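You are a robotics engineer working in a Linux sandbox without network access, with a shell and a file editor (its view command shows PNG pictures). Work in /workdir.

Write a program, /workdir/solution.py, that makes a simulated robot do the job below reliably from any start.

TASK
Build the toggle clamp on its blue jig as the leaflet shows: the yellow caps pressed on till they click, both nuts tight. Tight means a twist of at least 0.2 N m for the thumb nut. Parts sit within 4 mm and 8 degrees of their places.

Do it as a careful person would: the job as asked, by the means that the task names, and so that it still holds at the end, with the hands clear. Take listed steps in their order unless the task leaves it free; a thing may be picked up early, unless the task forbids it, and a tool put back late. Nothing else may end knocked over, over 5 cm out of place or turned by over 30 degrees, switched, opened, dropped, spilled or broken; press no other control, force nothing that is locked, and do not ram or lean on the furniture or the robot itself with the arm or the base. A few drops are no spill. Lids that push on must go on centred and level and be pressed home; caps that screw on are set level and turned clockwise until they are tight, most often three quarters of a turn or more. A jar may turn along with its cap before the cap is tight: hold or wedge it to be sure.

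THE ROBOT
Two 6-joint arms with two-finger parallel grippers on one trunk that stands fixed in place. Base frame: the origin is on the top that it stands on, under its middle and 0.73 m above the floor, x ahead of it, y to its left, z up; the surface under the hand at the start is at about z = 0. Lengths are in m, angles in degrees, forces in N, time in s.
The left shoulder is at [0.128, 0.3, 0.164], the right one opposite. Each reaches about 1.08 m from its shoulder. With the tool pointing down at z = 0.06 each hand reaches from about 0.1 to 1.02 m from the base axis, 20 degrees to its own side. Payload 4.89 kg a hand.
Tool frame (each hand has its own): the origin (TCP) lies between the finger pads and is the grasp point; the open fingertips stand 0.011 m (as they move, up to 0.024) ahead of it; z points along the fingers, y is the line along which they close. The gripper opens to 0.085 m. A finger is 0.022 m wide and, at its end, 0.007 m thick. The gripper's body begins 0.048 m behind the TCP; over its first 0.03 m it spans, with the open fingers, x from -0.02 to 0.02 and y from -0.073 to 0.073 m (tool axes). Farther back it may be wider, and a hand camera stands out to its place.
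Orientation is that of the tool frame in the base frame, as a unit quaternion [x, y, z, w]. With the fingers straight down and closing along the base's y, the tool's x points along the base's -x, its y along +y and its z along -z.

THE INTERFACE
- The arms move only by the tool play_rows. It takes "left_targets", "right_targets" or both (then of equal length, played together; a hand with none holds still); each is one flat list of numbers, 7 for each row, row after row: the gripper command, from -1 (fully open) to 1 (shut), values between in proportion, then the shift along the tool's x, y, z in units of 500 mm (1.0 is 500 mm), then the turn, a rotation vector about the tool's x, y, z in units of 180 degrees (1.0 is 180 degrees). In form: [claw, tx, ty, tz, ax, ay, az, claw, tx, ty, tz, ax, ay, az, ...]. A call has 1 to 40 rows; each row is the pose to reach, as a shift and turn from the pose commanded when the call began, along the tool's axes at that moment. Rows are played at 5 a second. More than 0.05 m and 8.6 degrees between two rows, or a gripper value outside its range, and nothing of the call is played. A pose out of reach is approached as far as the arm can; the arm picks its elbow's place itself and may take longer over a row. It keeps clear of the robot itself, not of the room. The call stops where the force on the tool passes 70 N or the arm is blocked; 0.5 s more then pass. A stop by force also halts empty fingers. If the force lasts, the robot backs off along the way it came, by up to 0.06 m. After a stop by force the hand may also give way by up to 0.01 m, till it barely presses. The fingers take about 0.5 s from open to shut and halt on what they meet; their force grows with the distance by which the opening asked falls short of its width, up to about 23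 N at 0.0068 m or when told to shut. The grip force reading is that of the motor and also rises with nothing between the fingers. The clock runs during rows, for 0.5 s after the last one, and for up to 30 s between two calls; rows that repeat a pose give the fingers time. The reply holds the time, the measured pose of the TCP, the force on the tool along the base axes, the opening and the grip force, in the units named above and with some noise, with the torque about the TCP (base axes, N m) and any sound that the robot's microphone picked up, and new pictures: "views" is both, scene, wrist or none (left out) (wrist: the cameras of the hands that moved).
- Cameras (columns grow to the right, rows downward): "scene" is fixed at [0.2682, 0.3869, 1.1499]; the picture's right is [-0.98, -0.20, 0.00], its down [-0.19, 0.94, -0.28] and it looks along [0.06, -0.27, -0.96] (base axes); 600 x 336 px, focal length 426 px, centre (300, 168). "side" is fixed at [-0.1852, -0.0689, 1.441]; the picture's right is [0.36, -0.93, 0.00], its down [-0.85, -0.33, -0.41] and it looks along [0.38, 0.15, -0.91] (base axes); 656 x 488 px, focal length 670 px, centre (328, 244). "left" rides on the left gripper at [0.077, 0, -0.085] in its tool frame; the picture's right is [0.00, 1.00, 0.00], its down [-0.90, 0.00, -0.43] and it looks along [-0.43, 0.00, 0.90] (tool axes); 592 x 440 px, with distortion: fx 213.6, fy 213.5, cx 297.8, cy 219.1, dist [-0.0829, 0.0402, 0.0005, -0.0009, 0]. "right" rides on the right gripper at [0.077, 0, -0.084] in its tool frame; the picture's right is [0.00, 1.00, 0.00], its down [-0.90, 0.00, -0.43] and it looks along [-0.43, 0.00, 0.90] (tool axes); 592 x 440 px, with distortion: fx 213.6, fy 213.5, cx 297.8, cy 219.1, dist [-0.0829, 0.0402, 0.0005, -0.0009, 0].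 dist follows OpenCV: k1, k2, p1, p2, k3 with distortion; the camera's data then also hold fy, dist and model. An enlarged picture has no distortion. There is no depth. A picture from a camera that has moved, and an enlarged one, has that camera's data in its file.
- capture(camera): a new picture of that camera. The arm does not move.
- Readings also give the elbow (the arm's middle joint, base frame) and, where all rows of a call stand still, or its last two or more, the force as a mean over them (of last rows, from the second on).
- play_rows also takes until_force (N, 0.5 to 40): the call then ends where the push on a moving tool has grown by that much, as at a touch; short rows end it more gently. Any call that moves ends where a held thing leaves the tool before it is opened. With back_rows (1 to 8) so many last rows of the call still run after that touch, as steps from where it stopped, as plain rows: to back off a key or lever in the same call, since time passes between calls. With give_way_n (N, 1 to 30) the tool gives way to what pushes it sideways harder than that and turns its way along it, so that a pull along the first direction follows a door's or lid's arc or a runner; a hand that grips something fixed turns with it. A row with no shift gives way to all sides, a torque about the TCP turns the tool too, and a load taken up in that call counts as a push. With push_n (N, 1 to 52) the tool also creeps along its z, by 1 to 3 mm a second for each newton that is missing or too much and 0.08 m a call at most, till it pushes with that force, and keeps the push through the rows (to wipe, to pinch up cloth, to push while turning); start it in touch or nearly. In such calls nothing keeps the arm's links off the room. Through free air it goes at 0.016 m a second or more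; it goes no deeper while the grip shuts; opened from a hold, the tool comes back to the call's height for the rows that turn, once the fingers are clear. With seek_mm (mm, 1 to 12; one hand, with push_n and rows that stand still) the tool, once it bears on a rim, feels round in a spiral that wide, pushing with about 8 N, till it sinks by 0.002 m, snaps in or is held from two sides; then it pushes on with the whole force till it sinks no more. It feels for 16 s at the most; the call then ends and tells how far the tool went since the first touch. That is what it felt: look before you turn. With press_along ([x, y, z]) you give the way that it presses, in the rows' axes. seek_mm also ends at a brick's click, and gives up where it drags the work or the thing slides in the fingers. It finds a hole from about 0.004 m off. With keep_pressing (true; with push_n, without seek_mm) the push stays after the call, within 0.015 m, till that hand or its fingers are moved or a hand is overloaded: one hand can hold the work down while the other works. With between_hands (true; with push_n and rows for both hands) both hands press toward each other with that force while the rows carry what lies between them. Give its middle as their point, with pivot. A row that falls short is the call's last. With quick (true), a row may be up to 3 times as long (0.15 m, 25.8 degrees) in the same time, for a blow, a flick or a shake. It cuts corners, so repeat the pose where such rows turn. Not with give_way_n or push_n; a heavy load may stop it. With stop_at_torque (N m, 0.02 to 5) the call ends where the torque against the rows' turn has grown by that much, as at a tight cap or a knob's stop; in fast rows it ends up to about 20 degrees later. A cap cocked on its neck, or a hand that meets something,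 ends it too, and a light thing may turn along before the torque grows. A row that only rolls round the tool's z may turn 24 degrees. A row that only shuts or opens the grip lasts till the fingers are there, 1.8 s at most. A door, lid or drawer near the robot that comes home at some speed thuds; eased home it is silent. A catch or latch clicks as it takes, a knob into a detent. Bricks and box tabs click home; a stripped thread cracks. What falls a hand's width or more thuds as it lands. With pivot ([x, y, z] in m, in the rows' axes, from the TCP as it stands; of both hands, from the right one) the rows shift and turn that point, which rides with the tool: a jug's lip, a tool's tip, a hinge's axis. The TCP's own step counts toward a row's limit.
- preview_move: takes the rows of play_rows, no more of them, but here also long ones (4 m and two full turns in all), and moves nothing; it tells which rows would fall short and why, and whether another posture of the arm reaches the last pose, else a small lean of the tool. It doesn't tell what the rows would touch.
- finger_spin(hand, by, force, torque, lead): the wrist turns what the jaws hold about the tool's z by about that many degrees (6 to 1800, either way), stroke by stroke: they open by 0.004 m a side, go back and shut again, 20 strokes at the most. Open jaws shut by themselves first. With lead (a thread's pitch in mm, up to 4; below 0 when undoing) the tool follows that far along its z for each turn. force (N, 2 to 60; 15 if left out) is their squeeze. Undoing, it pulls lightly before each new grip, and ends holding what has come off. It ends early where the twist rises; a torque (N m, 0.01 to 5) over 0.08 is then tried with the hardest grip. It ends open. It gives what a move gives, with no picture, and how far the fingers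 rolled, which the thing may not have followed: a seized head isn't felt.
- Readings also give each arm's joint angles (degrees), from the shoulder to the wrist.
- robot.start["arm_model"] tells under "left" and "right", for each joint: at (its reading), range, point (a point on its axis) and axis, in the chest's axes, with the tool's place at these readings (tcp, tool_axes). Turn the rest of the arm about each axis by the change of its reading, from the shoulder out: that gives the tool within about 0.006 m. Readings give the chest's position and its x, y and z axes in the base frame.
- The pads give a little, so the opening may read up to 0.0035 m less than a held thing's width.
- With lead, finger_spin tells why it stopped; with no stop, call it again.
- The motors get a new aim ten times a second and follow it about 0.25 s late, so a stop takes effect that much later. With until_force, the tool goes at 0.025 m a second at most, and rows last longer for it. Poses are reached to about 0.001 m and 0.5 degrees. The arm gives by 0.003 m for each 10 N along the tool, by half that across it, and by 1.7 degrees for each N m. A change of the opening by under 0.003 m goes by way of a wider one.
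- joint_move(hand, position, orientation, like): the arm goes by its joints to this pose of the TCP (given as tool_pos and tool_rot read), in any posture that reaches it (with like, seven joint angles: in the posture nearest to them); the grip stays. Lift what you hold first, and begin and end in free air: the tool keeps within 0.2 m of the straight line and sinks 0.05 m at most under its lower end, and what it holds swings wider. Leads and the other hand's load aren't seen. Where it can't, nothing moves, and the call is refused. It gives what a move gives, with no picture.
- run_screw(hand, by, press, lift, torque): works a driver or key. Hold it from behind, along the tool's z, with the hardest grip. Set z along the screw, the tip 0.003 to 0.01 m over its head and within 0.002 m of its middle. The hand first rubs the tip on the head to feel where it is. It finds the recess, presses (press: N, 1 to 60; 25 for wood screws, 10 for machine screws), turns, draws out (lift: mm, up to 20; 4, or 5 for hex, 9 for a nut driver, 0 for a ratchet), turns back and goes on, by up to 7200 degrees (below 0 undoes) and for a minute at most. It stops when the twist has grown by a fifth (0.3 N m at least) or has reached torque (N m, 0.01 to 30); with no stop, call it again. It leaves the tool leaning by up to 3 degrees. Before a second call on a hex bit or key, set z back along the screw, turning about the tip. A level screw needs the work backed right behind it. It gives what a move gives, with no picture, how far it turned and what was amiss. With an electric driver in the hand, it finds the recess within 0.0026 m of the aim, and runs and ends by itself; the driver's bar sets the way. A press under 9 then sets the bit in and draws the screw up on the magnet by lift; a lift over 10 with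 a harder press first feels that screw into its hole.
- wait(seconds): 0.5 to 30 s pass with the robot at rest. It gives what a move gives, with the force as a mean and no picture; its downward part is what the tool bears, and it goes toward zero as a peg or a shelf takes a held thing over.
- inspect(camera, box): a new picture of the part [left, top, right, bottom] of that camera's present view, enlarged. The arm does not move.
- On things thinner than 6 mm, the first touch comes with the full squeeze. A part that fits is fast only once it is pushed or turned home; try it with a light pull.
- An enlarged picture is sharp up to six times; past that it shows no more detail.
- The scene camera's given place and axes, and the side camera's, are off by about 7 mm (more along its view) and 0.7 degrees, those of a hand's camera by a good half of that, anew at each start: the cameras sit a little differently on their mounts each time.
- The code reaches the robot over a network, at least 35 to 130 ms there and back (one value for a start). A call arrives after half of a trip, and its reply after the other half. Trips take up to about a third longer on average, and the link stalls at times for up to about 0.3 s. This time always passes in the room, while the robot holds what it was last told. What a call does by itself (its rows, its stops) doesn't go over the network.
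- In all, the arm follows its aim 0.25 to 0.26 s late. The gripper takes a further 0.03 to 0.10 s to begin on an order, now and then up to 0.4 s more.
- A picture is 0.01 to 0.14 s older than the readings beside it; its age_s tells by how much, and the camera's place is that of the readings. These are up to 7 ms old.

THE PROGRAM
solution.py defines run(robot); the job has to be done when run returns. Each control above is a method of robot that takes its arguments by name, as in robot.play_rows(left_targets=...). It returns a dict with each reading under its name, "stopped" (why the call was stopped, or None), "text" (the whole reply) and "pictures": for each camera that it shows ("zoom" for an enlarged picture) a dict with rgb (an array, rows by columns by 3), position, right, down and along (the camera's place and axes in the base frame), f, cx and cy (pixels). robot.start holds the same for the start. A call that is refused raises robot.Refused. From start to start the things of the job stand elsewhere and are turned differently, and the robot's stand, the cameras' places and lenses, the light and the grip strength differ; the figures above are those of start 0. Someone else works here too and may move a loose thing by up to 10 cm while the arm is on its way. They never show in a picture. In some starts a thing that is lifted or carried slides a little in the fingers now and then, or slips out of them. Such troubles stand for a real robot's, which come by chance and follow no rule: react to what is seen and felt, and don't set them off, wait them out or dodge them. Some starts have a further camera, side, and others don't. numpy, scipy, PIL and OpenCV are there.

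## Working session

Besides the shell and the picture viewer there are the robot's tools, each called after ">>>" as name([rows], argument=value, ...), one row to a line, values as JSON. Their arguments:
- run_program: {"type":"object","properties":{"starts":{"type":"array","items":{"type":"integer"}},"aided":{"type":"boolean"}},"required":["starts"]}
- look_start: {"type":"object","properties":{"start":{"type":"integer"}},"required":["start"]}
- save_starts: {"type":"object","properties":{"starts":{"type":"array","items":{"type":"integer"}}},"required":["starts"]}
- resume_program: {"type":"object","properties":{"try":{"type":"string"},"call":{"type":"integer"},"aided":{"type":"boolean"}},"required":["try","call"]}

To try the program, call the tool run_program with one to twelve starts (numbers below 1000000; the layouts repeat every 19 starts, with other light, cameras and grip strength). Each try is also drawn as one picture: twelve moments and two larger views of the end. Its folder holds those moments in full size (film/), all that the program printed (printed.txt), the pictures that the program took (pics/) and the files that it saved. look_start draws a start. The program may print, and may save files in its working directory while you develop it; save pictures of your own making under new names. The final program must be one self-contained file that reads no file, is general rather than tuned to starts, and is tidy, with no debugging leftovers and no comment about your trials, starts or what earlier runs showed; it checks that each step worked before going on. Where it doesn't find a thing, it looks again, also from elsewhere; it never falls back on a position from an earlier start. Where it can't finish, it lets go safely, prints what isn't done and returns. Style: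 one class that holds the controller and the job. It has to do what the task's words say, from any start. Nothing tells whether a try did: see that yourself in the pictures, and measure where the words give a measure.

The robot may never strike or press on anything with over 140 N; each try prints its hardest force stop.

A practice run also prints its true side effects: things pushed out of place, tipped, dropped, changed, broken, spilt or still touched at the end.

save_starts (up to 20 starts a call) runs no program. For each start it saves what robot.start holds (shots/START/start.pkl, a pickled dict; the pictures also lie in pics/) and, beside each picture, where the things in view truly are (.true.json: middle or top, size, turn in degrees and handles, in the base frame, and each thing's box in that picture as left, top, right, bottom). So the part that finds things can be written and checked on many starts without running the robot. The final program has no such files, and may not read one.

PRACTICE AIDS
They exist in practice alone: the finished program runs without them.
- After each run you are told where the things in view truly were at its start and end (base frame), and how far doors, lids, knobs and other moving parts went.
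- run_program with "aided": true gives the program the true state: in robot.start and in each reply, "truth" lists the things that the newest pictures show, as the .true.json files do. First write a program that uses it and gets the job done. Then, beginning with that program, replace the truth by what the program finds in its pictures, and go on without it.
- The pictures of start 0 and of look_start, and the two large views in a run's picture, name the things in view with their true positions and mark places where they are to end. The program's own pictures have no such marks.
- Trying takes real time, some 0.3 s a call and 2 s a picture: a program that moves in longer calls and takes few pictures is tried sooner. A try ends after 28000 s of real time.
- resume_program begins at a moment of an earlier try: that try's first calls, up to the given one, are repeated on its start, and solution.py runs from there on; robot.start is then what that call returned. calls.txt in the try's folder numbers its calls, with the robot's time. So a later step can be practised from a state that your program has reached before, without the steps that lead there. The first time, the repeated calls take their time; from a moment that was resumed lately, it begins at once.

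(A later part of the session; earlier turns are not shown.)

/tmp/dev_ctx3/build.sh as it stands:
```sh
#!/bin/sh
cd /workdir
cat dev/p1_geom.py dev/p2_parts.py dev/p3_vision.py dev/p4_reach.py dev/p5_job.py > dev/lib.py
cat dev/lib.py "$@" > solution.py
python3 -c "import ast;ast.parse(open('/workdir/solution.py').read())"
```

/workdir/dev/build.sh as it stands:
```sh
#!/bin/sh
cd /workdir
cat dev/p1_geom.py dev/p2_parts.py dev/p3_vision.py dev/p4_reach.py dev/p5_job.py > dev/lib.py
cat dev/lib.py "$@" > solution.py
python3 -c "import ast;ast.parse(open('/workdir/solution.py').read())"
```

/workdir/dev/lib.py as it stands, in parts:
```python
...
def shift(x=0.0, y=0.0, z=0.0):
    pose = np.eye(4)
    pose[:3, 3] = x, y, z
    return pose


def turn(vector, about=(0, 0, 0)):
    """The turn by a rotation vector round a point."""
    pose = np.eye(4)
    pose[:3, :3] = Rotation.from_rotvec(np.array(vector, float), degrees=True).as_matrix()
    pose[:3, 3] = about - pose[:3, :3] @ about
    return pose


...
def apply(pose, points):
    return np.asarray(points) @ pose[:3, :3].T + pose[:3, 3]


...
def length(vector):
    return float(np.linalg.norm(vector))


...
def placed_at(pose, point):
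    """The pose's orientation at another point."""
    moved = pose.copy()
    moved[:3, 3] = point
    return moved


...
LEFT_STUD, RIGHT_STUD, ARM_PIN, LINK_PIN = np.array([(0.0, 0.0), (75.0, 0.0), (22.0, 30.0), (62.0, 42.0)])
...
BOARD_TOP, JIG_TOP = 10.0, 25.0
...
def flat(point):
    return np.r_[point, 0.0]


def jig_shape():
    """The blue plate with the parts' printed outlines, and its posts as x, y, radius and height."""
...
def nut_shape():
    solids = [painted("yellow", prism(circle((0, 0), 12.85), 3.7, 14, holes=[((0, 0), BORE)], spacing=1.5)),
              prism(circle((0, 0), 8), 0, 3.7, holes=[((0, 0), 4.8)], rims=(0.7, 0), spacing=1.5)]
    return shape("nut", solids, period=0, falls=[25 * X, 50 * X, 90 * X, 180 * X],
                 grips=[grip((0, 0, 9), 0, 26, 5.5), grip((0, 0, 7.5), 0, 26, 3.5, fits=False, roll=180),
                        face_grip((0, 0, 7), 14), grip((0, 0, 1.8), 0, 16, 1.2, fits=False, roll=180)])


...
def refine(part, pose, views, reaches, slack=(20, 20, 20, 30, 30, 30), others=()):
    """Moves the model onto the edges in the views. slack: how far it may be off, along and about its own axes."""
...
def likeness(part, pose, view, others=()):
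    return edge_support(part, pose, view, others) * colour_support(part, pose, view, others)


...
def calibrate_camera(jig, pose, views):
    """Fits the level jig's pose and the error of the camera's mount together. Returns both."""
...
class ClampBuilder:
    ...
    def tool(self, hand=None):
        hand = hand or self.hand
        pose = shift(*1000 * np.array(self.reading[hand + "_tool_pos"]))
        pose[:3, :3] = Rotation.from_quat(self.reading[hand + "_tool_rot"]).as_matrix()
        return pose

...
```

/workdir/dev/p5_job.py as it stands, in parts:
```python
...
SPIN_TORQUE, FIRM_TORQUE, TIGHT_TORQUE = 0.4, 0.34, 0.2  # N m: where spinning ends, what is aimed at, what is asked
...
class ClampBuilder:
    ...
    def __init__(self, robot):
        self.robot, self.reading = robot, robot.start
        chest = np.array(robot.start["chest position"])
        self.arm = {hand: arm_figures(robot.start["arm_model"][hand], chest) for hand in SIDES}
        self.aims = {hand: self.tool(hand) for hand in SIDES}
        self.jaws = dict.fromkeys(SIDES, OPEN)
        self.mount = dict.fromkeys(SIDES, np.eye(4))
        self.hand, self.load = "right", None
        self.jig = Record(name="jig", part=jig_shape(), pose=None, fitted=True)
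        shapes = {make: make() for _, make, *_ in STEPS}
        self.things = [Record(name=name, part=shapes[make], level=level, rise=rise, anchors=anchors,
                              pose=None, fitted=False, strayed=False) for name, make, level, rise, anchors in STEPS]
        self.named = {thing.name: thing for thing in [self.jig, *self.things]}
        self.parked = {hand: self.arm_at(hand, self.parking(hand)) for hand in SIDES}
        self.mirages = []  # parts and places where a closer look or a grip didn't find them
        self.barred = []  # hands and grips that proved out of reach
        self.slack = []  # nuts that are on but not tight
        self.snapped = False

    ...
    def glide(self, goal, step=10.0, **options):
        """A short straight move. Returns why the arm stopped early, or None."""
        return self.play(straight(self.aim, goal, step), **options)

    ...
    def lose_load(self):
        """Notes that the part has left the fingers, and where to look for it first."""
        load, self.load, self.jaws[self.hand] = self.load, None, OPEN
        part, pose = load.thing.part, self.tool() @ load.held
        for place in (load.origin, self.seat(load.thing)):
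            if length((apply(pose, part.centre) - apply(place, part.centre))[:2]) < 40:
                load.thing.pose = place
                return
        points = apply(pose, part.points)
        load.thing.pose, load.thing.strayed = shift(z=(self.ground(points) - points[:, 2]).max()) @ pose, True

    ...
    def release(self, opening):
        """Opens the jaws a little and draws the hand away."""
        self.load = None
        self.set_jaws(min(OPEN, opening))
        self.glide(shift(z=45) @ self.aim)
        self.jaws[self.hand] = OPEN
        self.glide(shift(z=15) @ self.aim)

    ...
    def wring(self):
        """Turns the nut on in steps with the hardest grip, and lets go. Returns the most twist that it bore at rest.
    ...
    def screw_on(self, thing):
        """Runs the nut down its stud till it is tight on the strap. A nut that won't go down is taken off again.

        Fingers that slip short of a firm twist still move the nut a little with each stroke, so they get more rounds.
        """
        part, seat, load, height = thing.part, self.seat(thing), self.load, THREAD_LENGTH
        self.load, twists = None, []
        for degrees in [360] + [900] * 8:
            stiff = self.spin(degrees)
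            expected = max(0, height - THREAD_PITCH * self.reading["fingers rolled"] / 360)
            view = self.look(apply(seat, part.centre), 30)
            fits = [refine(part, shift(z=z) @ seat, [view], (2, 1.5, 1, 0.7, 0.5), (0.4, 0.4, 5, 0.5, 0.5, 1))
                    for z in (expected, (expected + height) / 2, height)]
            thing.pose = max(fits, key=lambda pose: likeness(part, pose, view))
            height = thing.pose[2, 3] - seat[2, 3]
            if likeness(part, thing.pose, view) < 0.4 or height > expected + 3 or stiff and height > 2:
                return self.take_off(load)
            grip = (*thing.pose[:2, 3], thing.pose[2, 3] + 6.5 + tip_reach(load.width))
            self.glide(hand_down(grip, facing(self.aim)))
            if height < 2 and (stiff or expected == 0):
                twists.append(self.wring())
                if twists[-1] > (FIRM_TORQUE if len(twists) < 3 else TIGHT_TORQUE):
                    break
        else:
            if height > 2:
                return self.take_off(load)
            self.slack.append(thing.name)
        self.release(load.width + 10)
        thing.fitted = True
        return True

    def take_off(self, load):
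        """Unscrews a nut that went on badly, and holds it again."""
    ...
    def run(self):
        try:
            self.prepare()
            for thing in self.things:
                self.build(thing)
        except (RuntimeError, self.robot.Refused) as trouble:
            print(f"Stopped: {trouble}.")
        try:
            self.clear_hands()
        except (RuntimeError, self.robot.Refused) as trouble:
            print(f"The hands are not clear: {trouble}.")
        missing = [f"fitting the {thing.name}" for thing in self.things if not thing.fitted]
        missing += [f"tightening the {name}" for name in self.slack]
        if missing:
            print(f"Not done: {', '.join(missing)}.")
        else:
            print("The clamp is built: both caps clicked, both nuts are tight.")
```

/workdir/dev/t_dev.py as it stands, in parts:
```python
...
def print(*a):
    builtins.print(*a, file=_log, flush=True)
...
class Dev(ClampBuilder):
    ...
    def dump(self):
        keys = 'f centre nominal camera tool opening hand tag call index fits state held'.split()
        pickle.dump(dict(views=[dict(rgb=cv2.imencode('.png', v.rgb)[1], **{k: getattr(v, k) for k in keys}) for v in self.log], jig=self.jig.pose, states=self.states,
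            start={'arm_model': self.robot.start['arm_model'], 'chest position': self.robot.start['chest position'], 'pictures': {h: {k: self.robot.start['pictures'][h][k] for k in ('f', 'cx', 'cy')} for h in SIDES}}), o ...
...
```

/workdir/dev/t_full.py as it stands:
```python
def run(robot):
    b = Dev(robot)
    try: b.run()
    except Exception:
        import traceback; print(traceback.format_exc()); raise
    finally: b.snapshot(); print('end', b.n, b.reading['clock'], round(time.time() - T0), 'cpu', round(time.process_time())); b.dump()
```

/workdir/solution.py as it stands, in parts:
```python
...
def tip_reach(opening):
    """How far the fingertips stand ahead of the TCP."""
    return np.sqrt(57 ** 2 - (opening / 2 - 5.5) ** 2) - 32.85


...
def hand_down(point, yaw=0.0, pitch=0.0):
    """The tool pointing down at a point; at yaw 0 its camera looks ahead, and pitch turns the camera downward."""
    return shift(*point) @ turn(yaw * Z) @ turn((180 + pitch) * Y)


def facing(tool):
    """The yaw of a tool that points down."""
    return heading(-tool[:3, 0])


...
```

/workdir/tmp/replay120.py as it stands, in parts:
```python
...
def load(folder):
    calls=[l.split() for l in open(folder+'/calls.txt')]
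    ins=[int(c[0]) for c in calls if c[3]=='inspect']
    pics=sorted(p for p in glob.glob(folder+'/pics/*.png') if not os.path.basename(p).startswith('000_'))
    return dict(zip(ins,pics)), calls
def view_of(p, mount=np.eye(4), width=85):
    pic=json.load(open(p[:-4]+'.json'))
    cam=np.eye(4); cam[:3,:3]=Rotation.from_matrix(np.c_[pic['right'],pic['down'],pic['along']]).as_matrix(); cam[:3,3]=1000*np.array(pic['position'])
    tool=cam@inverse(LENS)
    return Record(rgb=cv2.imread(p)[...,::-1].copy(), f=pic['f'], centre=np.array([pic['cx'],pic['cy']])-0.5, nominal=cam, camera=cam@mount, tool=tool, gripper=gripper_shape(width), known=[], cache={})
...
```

View /workdir/tmp/s103.png

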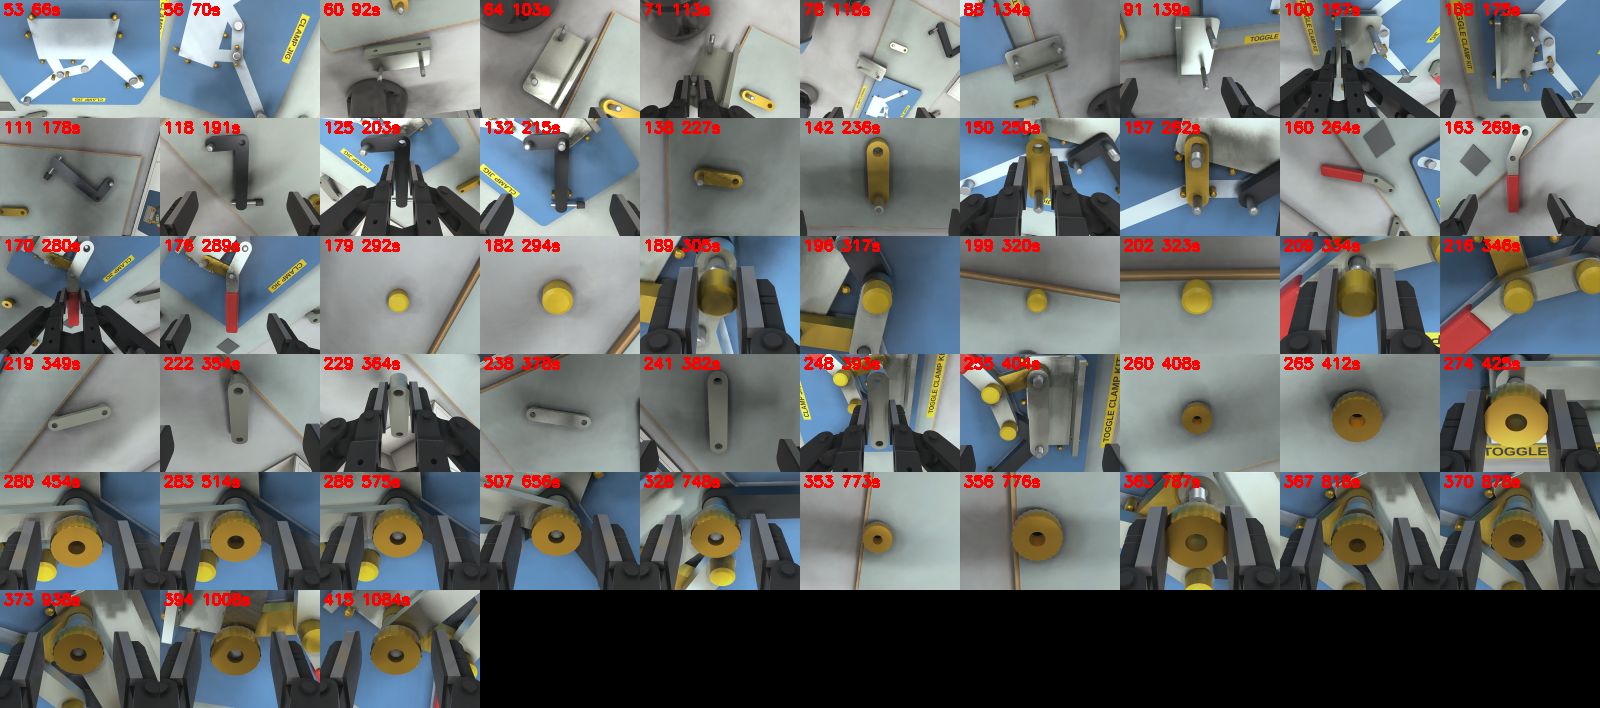

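View /workdir/tmp/s107.png

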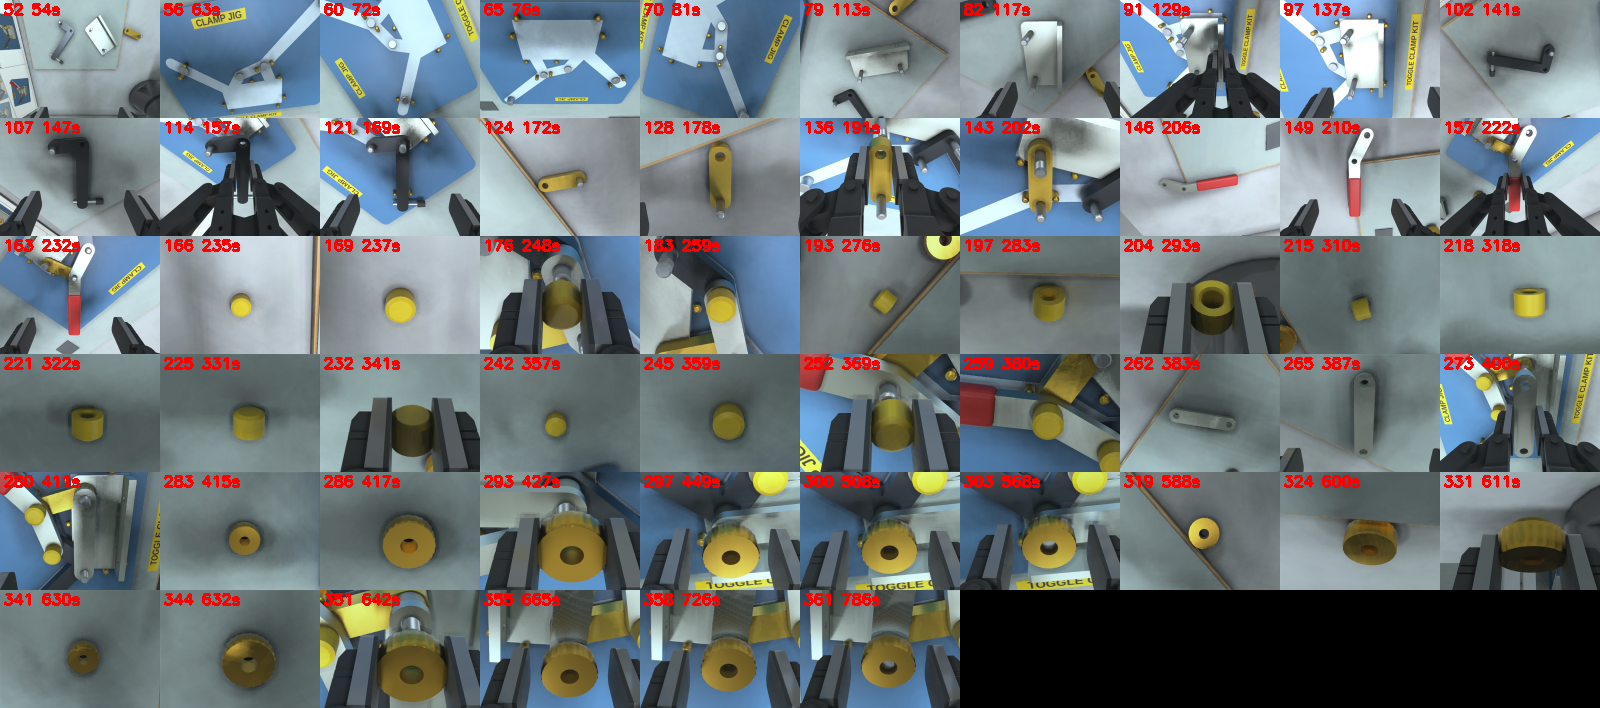

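View /workdir/tmp/s114.png

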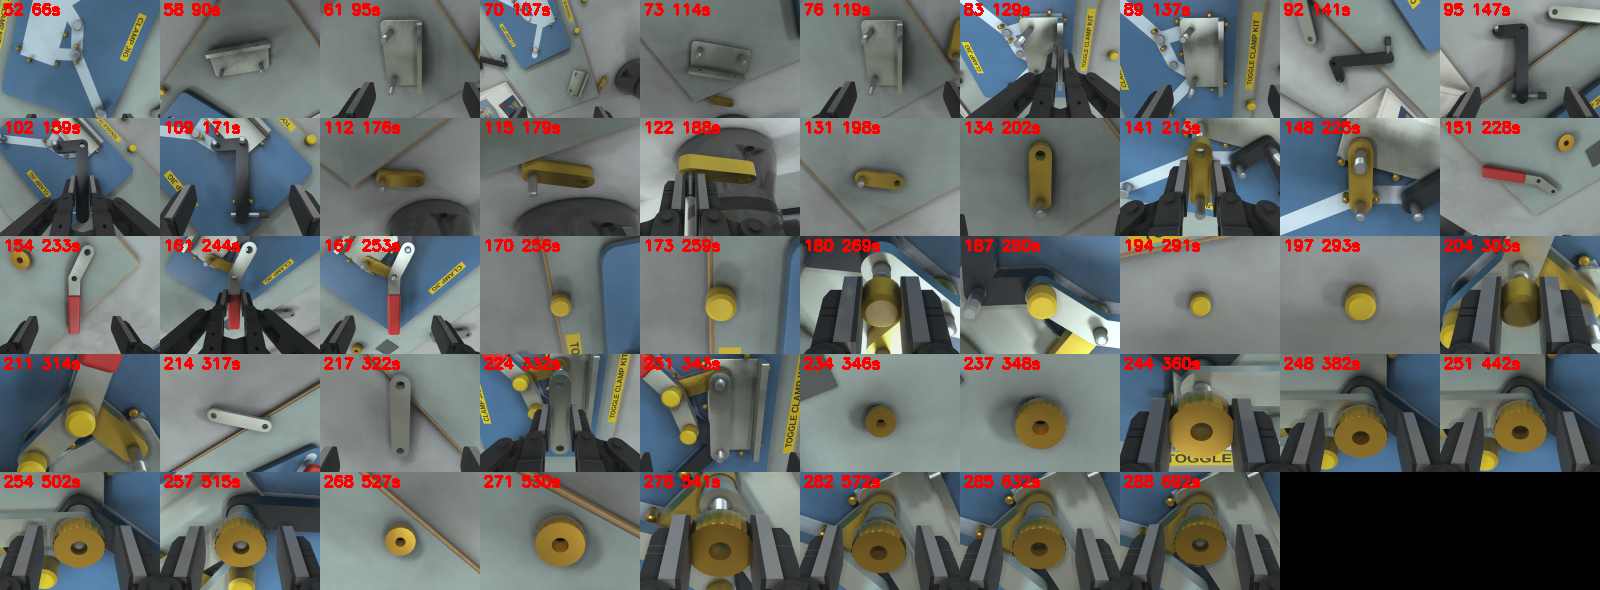

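View /workdir/tmp/s127.png

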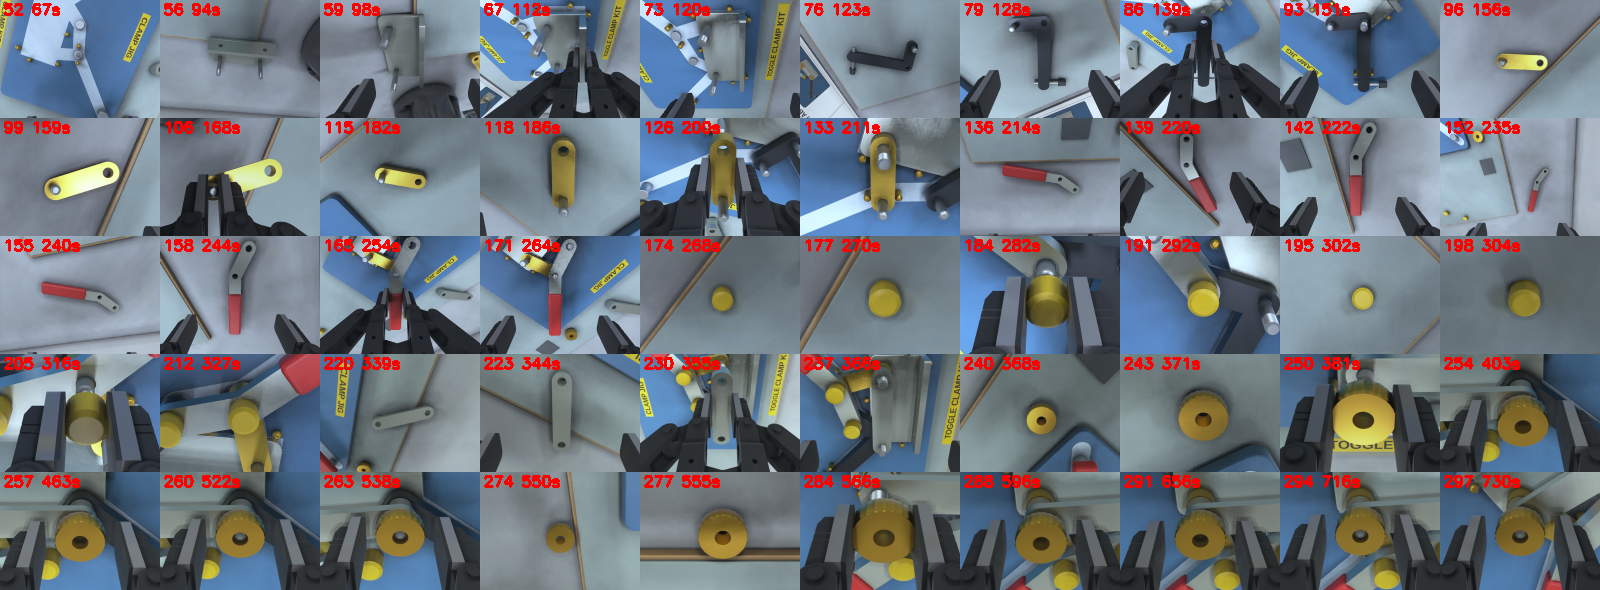

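```bash
cd /workdir && cat > tmp/nutset.py <<'EOF'
exec(open('tmp/replay120.py').read().split("if __name__")[0])
import pickle
from multiprocessing import Pool
JY={94:-30,100:70,102:20,103:70,106:-30,107:-80,111:-30,114:70,120:70,127:70,130:-30,135:-30}
def one(s):
    folder=glob.glob(f'runs/03[56]_start{s}')[0]
    pics,calls=load(folder); ns=list(pics)
    jig=jig_shape(); nut=nut_shape()
    pose=shift(313,JY[s]+30,JIG_TOP)@turn(-90*Z)
    pose,m1=calibrate_camera(jig,pose,[view_of(pics[n]) for n in ns[4:8]+ns[1:4]])
    pose,m2=calibrate_camera(jig,pose,[view_of(pics[n]) for n in ns[11:15]+ns[8:11]])
    out=[]; k=0
    for n in ns:
        if calls[n-2][3]!='finger_spin':
            k=0; continue
        best=None
        for m in (m1,m2):
            v=view_of(pics[n],m,34)
            stud=min((LEFT_STUD,RIGHT_STUD),key=lambda p:length((apply(pose,flat(p))-v.tool[:3,3])[:2]))
            seat=shift(*apply(pose,flat(stud))[:2],JIG_TOP+33.2)
            for z in (0,3,6):
                f=refine(nut,shift(z=z)@seat,[v],(3,2,2,1.5,1,.7,.5),(3,3,5,.5,.5,1))
                l=likeness(nut,f,v)
                if best is None or l>best[0]: best=(l,m,f,seat)
        out.append(dict(s=s,n=n,k=k,pic=pics[n],mount=best[1],fit=best[2],seat=best[3],l=best[0])); k+=1
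    return out
if __name__=='__main__':
    with Pool(4) as p: res=sum(p.map(one,list(JY)),[])
    pickle.dump(res,open('tmp/nutset.pkl','wb'))
    for r in res: print(r['s'],r['n'],r['k'],round(r['l'],2),(r['fit']-r['seat'])[:3,3])
EOF
nproc; time python tmp/nutset.py | awk '{printf "%s | ", $0; if (NR%3==0) print ""}'
```

```text
2
94 246 0 0.93 [ 0.18 -1.41  6.41] | 94 249 1 0.92 [ 1.02 -1.02  3.11] | 94 252 2 0.91 [ 0.51 -1.05  0.17] | 
94 273 3 0.91 [ 0.17 -1.72 -0.04] | 94 294 4 0.9 [ 0.67 -1.48  0.01] | 94 335 0 0.9 [ 0.62 -1.06  6.11] | 
94 338 1 0.89 [ 0.84 -1.05  3.28] | 94 341 2 0.9 [ 0.54 -1.32 -0.09] | 94 344 3 0.91 [-0.97 -4.   12.3 ] | 
94 365 4 0.91 [ 0.65 -0.98  0.23] | 100 281 0 0.94 [-0.96 -0.3   6.44] | 100 284 1 0.94 [ 0.23 -1.33  3.16] | 
100 287 2 0.92 [ 0.2  -1.21 -0.12] | 100 290 3 0.91 [ 0.32 -0.78 -0.3 ] | 100 315 0 0.92 [-0.79 -0.57  5.83] | 
100 318 1 0.9 [-0.47 -0.47  2.99] | 100 321 2 0.86 [-1.02 -1.05 -0.01] | 100 324 3 0.87 [-0.73 -0.86 -0.27] | 
102 221 0 0.88 [0.47 0.41 6.06] | 102 224 1 0.88 [0.31 0.31 2.71] | 102 227 2 0.91 [ 0.88  0.02 -0.24] | 
102 248 3 0.92 [ 1.31 -0.28  0.06] | 102 269 4 0.89 [ 1.53 -0.16 -0.03] | 102 308 0 0.9 [ 0.89 -0.7   6.31] | 
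102 311 1 0.9 [ 0.78 -0.32  2.88] | 102 314 2 0.9 [ 0.46 -0.58 -0.28] | 102 335 3 0.89 [ 0.55 -0.51 -0.31] | 
103 280 0 0.94 [0.08 1.01 6.08] | 103 283 1 0.93 [ 2.47 -0.35 -9.11] | 103 286 2 0.9 [-0.52  1.08 -0.28] | 
103 307 3 0.94 [-0.98  0.82 -0.19] | 103 328 4 0.91 [-0.28  0.62 -0.17] | 103 367 0 0.93 [-0.16  1.48  6.07] | 
103 370 1 0.9 [ 1.88  3.21 -8.94] | 103 373 2 0.88 [-0.89  0.48  0.06] | 103 394 3 0.91 [-0.81  0.95 -0.36] | 
103 415 4 0.9 [-0.92  0.76 -0.28] | 106 276 0 0.88 [-1.32 -1.69  4.43] | 106 279 1 0.86 [-0.99 -1.96  1.07] | 
106 282 2 0.86 [-0.22  0.25 -0.27] | 106 285 3 0.86 [ 0.45 -0.1   0.11] | 106 329 0 0.88 [ 1.87 -1.64  4.45] | 
106 332 1 0.87 [-0.69  0.02  3.18] | 106 335 2 0.86 [ 0.96 -2.14 -1.57] | 106 338 3 0.85 [ 0.67  2.33 -1.81] | 
107 297 0 0.94 [-0.86 -0.69  6.18] | 107 300 1 0.87 [-0.67 -0.24  3.16] | 107 303 2 0.88 [ 3.2  -3.94  5.01] | 
107 355 0 0.91 [-0.29 -0.77  5.91] | 107 358 1 0.88 [ 0.06 -0.43  2.59] | 107 361 2 0.91 [-0.06 -0.57 -0.29] | 
111 300 0 0.88 [-0.35 -0.87  6.2 ] | 111 303 1 0.9 [-0.4   0.56  7.87] | 111 306 2 0.89 [-0.47 -0.8  -0.19] | 
111 309 3 0.9 [-0.    0.52  4.52] | 111 330 4 0.93 [ 0.07 -0.84 -0.34] | 111 351 5 0.9 [0.89 0.25 4.76] | 
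111 414 0 0.92 [-0.12  0.11  6.46] | 111 417 1 0.92 [-0.99 -0.92 -1.6 ] | 111 420 2 0.9 [-1.   -1.16 -4.47] | 
111 441 3 0.9 [-0.47 -0.32  0.  ] | 111 462 4 0.94 [-1.33 -1.1  -4.34] | 114 248 0 0.93 [0.19 0.83 5.98] | 
114 251 1 0.92 [3.34 1.02 5.85] | 114 254 2 0.92 [3.76 0.89 2.73] | 114 257 3 0.88 [ 3.54 -1.58  2.77] | 
114 282 0 0.91 [-0.46  0.58  6.05] | 114 285 1 0.91 [-0.29  0.43  3.07] | 114 288 2 0.9 [-0.4   0.71 -0.18] | 
120 247 0 0.94 [ 1.12 -0.91  6.07] | 120 250 1 0.92 [ 1.78 -1.46  3.  ] | 120 253 2 0.93 [ 2.27 -1.35 -0.04] | 
120 256 3 0.91 [ 1.96 -1.59 -0.16] | 120 289 0 0.93 [ 0.51 -0.54  6.23] | 120 292 1 0.92 [ 0.93 -1.43  3.22] | 
120 295 2 0.91 [ 2.02 -1.53  0.05] | 120 298 3 0.91 [ 1.84 -1.49  0.18] | 120 327 0 0.93 [ 0.56 -1.16  6.11] | 
120 330 1 0.92 [ 0.67 -1.41  3.02] | 120 333 2 0.9 [ 0.71 -1.47 -0.07] | 120 336 3 0.92 [ 0.63 -1.34 -0.03] | 
127 254 0 0.9 [ 1.3  -1.    5.94] | 127 257 1 0.9 [ 2.08 -2.01  3.  ] | 127 260 2 0.88 [ 2.13 -1.95 -0.12] | 
127 263 3 0.88 [ 1.54 -1.86 -0.05] | 127 288 0 0.88 [ 0.85 -1.67  6.1 ] | 127 291 1 0.9 [ 0.97 -2.    3.03] | 
127 294 2 0.87 [ 0.68 -1.58 -0.26] | 127 297 3 0.89 [ 0.93 -1.86 -0.44] | 130 305 0 0.89 [ 1.74 -0.72  5.95] | 
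130 308 1 0.91 [ 2.06 -0.8   3.03] | 130 311 2 0.89 [ 2.2  -0.86 -0.12] | 130 314 3 0.91 [ 2.05 -0.87 -0.19] | 
130 361 0 0.9 [ 0.21 -0.52  5.79] | 130 364 1 0.9 [ 0.03 -0.59  2.92] | 130 367 2 0.89 [-0.17 -1.06 -0.08] | 
130 370 3 0.9 [-0.22 -0.99 -0.05] | 135 251 0 0.91 [-0.82 -0.1   5.96] | 135 254 1 0.91 [-0.77 -0.08  2.94] | 
135 257 2 0.89 [-0.69  0.45 -0.31] | 135 277 3 0.91 [-0.06  0.2  -0.46] | 135 302 0 0.94 [-0.03 -0.38  6.  ] | 
135 305 1 0.94 [-0.34 -0.71  3.15] | 135 308 2 0.94 [-0.14 -0.21 -0.34] | 
real	0m9.122s
user	0m16.273s
sys	0m1.485s
```

```bash
cd /workdir && cat > tmp/nutset2.py <<'EOF'
exec(open('tmp/replay120.py').read().split("if __name__")[0])
import pickle
res=pickle.load(open('tmp/nutset.pkl','rb')); nut=nut_shape()
groups=[]
for r in res:
    if r['k']==0: groups.append([])
    groups[-1].append(r)
H=lambda k:[6.1,3.0,0][min(k,2)]
rng=np.random.default_rng(0)
stats={}
for g in groups:
    mounts=[]
    for r in res:
        if r['s']==g[0]['s'] and not any(np.allclose(r['mount'],m) for m in mounts): mounts.append(r['mount'])
    def free(r,m): return refine(nut,shift(z=H(r['k']))@r['seat'],[view_of(r['pic'],m,34)],(3,2,2,1.5,1,.7,.5),(3,3,5,.5,.5,1))
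    m=min(mounts,key=lambda m:sum(abs((free(r,m)-r['seat'])[2,3]-H(r['k'])) for r in g))
    for r in g:
        v=view_of(r['pic'],m,34); true=free(r,m)
        before=[7.5,6.1,3.0,0][min(r['k'],3)]; exp=H(r['k'])
        for off in (0,2,3,4):
            a=rng.uniform(0,2*np.pi)
            seat=placed_at(r['seat'],(true[0,3]+off*np.cos(a),true[1,3]+off*np.sin(a),r['seat'][2,3]))
            for name,reaches,sl in (('old',(2,1.5,1,.7,.5),.4),('s2',(2,1.5,1,.7,.5),2),('s2w',(3,2,1.5,1,.7,.5),2),('s3ww',(3,2,2,1.5,1,.7,.5),3)):
                fits=[refine(nut,shift(z=z)@seat,[v],reaches,(sl,sl,5,.5,.5,1)) for z in (exp,(exp+before)/2,before)]
                f=max(fits,key=lambda f:likeness(nut,f,v))
                stats.setdefault((name,off),[]).append(((f-seat)[2,3]-exp,length((f-true)[:2,3]),likeness(nut,f,v)))
for k in sorted(stats):
    a=np.array(stats[k]); print(k,'dz',a[:,0].min().round(2),a[:,0].max().round(2),a[:,0].std().round(2),'xy max',a[:,1].max().round(2),'lik min',a[:,2].min().round(2))
EOF
time python tmp/nutset2.py
```

```text
('old', 0) dz -0.47 0.35 0.18 xy max 0.04 lik min 0.84
('old', 2) dz -1.73 1.79 1.02 xy max 1.5 lik min 0.78
('old', 3) dz -2.89 2.81 1.69 xy max 3.02 lik min 0.23
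('old', 4) dz -4.39 5.6 2.01 xy max 4.69 lik min 0.09
('s2', 0) dz -0.48 0.36 0.18 xy max 0.07 lik min 0.84
('s2', 2) dz -0.51 0.44 0.2 xy max 0.14 lik min 0.84
('s2', 3) dz -3.2 4.26 0.79 xy max 4.24 lik min 0.22
('s2', 4) dz -2.33 9.47 1.9 xy max 5.79 lik min 0.11
('s2w', 0) dz -0.48 0.36 0.18 xy max 0.07 lik min 0.84
('s2w', 2) dz -0.51 0.44 0.2 xy max 0.13 lik min 0.84
('s2w', 3) dz -0.51 0.47 0.21 xy max 0.18 lik min 0.84
('s2w', 4) dz -2.28 6.45 1.16 xy max 5.69 lik min 0.16
('s3ww', 0) dz -0.49 0.37 0.18 xy max 0.08 lik min 0.84
('s3ww', 2) dz -0.5 0.41 0.19 xy max 0.08 lik min 0.84
('s3ww', 3) dz -0.49 0.4 0.19 xy max 0.1 lik min 0.84
('s3ww', 4) dz -2.92 5.71 1.05 xy max 6.36 lik min 0.15
real	0m46.954s
user	0m45.906s
sys	0m1.240s
```

View /workdir/tmp/s100.png

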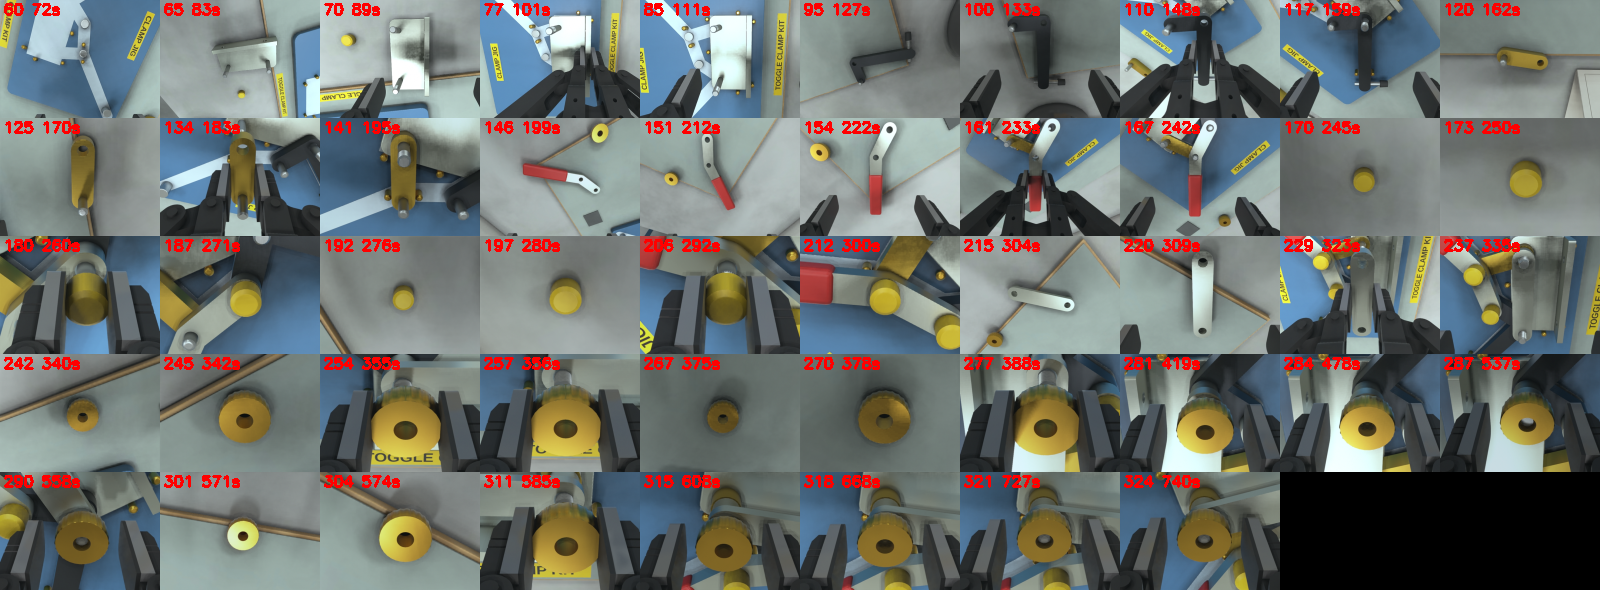

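View /workdir/tmp/s102.png

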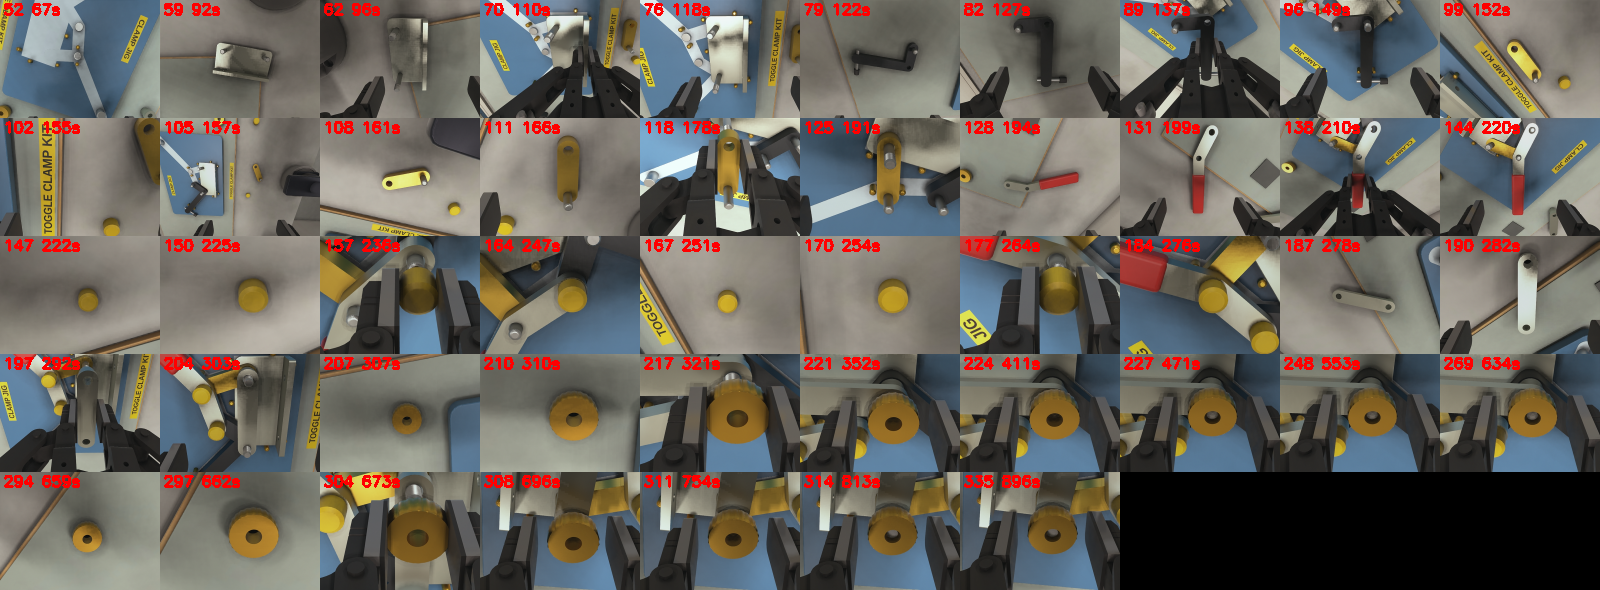

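View /workdir/tmp/s106.png

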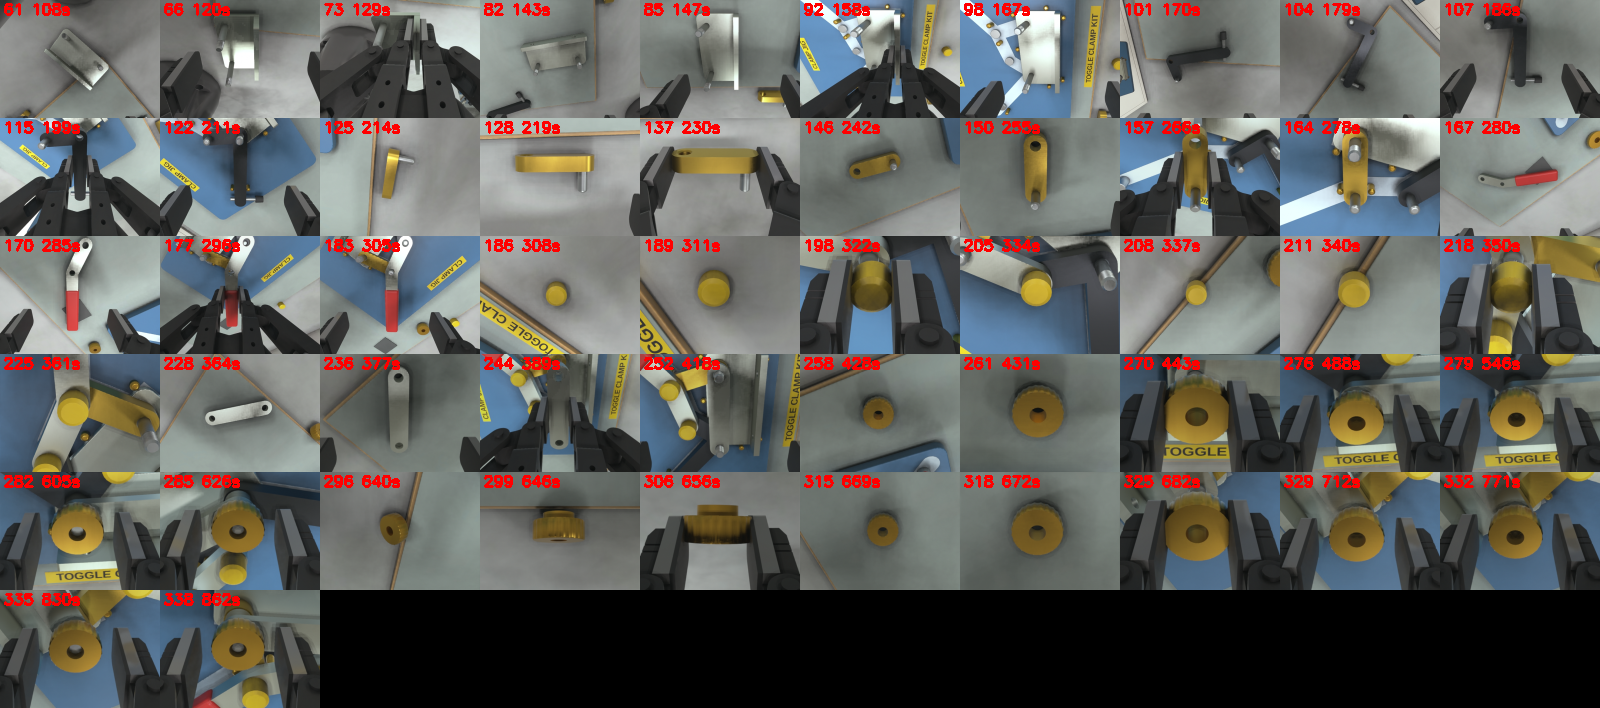

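View /workdir/tmp/s111.png

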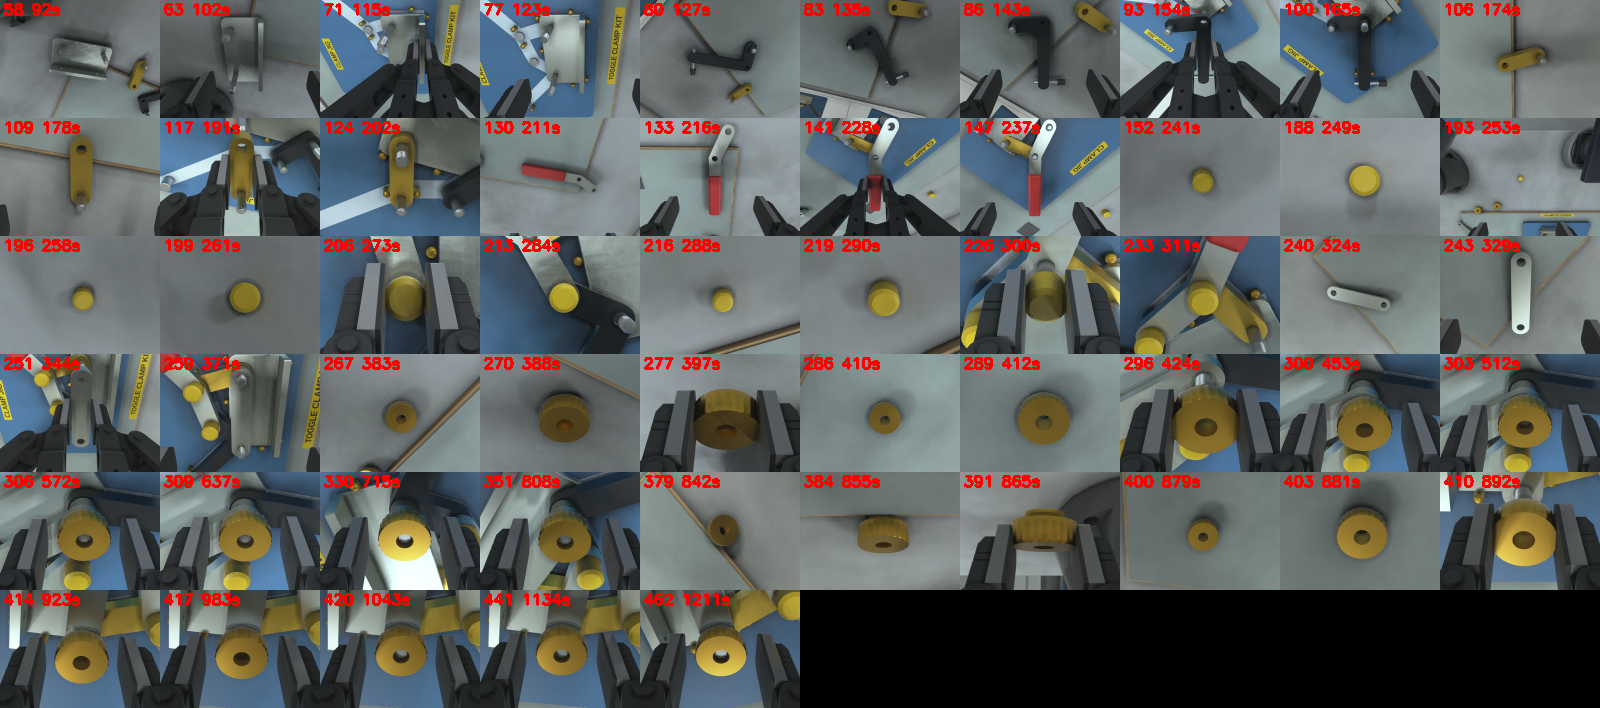

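```bash
cd /workdir && mkdir -p tmp/bak9 && cp dev/p*.py tmp/bak9/ && python - <<'EOF'
p='dev/p5_job.py'; s=open(p).read()
def sub(a,b):
    global s
    assert s.count(a)==1,(s.count(a),a)
    s=s.replace(a,b)
sub('''        self.slack = []  # nuts that are on but not tight
''','''        self.twists = {}  # the twist that each fitted nut bore, in N m
''')
sub('''        self.load, twists = None, []
''','''        self.load, twist, rounds = None, 0.0, 0
''')
sub('''[view], (2, 1.5, 1, 0.7, 0.5), (0.4, 0.4, 5, 0.5, 0.5, 1))''','''[view], (3, 2, 2, 1.5, 1, 0.7, 0.5), (3, 3, 5, 0.5, 0.5, 1))''')
sub('''            grip = (*thing.pose[:2, 3], thing.pose[2, 3] + 6.5 + tip_reach(load.width))
            self.glide(hand_down(grip, facing(self.aim)))
            if height < 2 and (stiff or expected == 0):
                twists.append(self.wring())
                if twists[-1] > (FIRM_TORQUE if len(twists) < 3 else TIGHT_TORQUE):
                    break
        else:
            if height > 2:
                return self.take_off(load)
            self.slack.append(thing.name)
        self.release(load.width + 10)
        thing.fitted = True
''','''            seat[:2, 3] = thing.pose[:2, 3]  # the foot has some play in the jig, so the stud wanders
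            self.glide(hand_down(thing.pose[:3, 3] + (6.5 + tip_reach(load.width)) * Z, facing(self.aim)))
            if height < 2 and (stiff or expected == 0):
                twist, rounds = self.wring(), rounds + 1
                if twist > (FIRM_TORQUE if rounds < 3 else TIGHT_TORQUE):
                    break
        if height > 2:
            return self.take_off(load)
        self.release(load.width + 10)
        thing.fitted, self.twists[thing.name] = True, twist
''')
sub('''for name in self.slack]''','''for name, twist in self.twists.items() if twist <= TIGHT_TORQUE]''')
sub('''            print("The clamp is built: both caps clicked, both nuts are tight.")
''','''            twists = " and ".join(f"{twist:.2f}" for twist in self.twists.values())
            print(f"The clamp is built: both caps clicked, and the nuts are tight at {twists} N m.")
''')
sub('''        part, pose = load.thing.part, self.tool() @ load.held
''','''        print(f"The {load.thing.name} left the fingers and has to be picked up again.")
        part, pose = load.thing.part, self.tool() @ load.held
''')
open(p,'w').write(s)
EOF
grep -n "slack" dev/t_dev.py dev/t_full.py | head; dev/build.sh dev/t_final.py && awk 'length>120' solution.py | wc -l && diff tmp/final_035.py solution.py; cp solution.py tmp/final_037.py; dev/build.sh dev/t_dev.py dev/t_full.py
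```

```text
0
920c920
<         self.slack = []  # nuts that are on but not tight
---
>         self.twists = {}  # the twist that each fitted nut bore, in N m
1431a1432
>         print(f"The {load.thing.name} left the fingers and has to be picked up again.")
1630c1631
<         self.load, twists = None, []
---
>         self.load, twist, rounds = None, 0.0, 0
1635c1636
<             fits = [refine(part, shift(z=z) @ seat, [view], (2, 1.5, 1, 0.7, 0.5), (0.4, 0.4, 5, 0.5, 0.5, 1))
---
>             fits = [refine(part, shift(z=z) @ seat, [view], (3, 2, 2, 1.5, 1, 0.7, 0.5), (3, 3, 5, 0.5, 0.5, 1))
1641,1642c1642,1643
<             grip = (*thing.pose[:2, 3], thing.pose[2, 3] + 6.5 + tip_reach(load.width))
<             self.glide(hand_down(grip, facing(self.aim)))
---
>             seat[:2, 3] = thing.pose[:2, 3]  # the foot has some play in the jig, so the stud wanders
>             self.glide(hand_down(thing.pose[:3, 3] + (6.5 + tip_reach(load.width)) * Z, facing(self.aim)))
1644,1645c1645,1646
<                 twists.append(self.wring())
<                 if twists[-1] > (FIRM_TORQUE if len(twists) < 3 else TIGHT_TORQUE):
---
>                 twist, rounds = self.wring(), rounds + 1
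>                 if twist > (FIRM_TORQUE if rounds < 3 else TIGHT_TORQUE):
1647,1650c1648,1649
<         else:
<             if height > 2:
<                 return self.take_off(load)
<             self.slack.append(thing.name)
---
>         if height > 2:
>             return self.take_off(load)
1652c1651
<         thing.fitted = True
---
>         thing.fitted, self.twists[thing.name] = True, twist
1724c1723
<         missing += [f"tightening the {name}" for name in self.slack]
---
>         missing += [f"tightening the {name}" for name, twist in self.twists.items() if twist <= TIGHT_TORQUE]
1728c1727,1728
<             print("The clamp is built: both caps clicked, both nuts are tight.")
---
>             twists = " and ".join(f"{twist:.2f}" for twist in self.twists.values())
>             print(f"The clamp is built: both caps clicked, and the nuts are tight at {twists} N m.")
```

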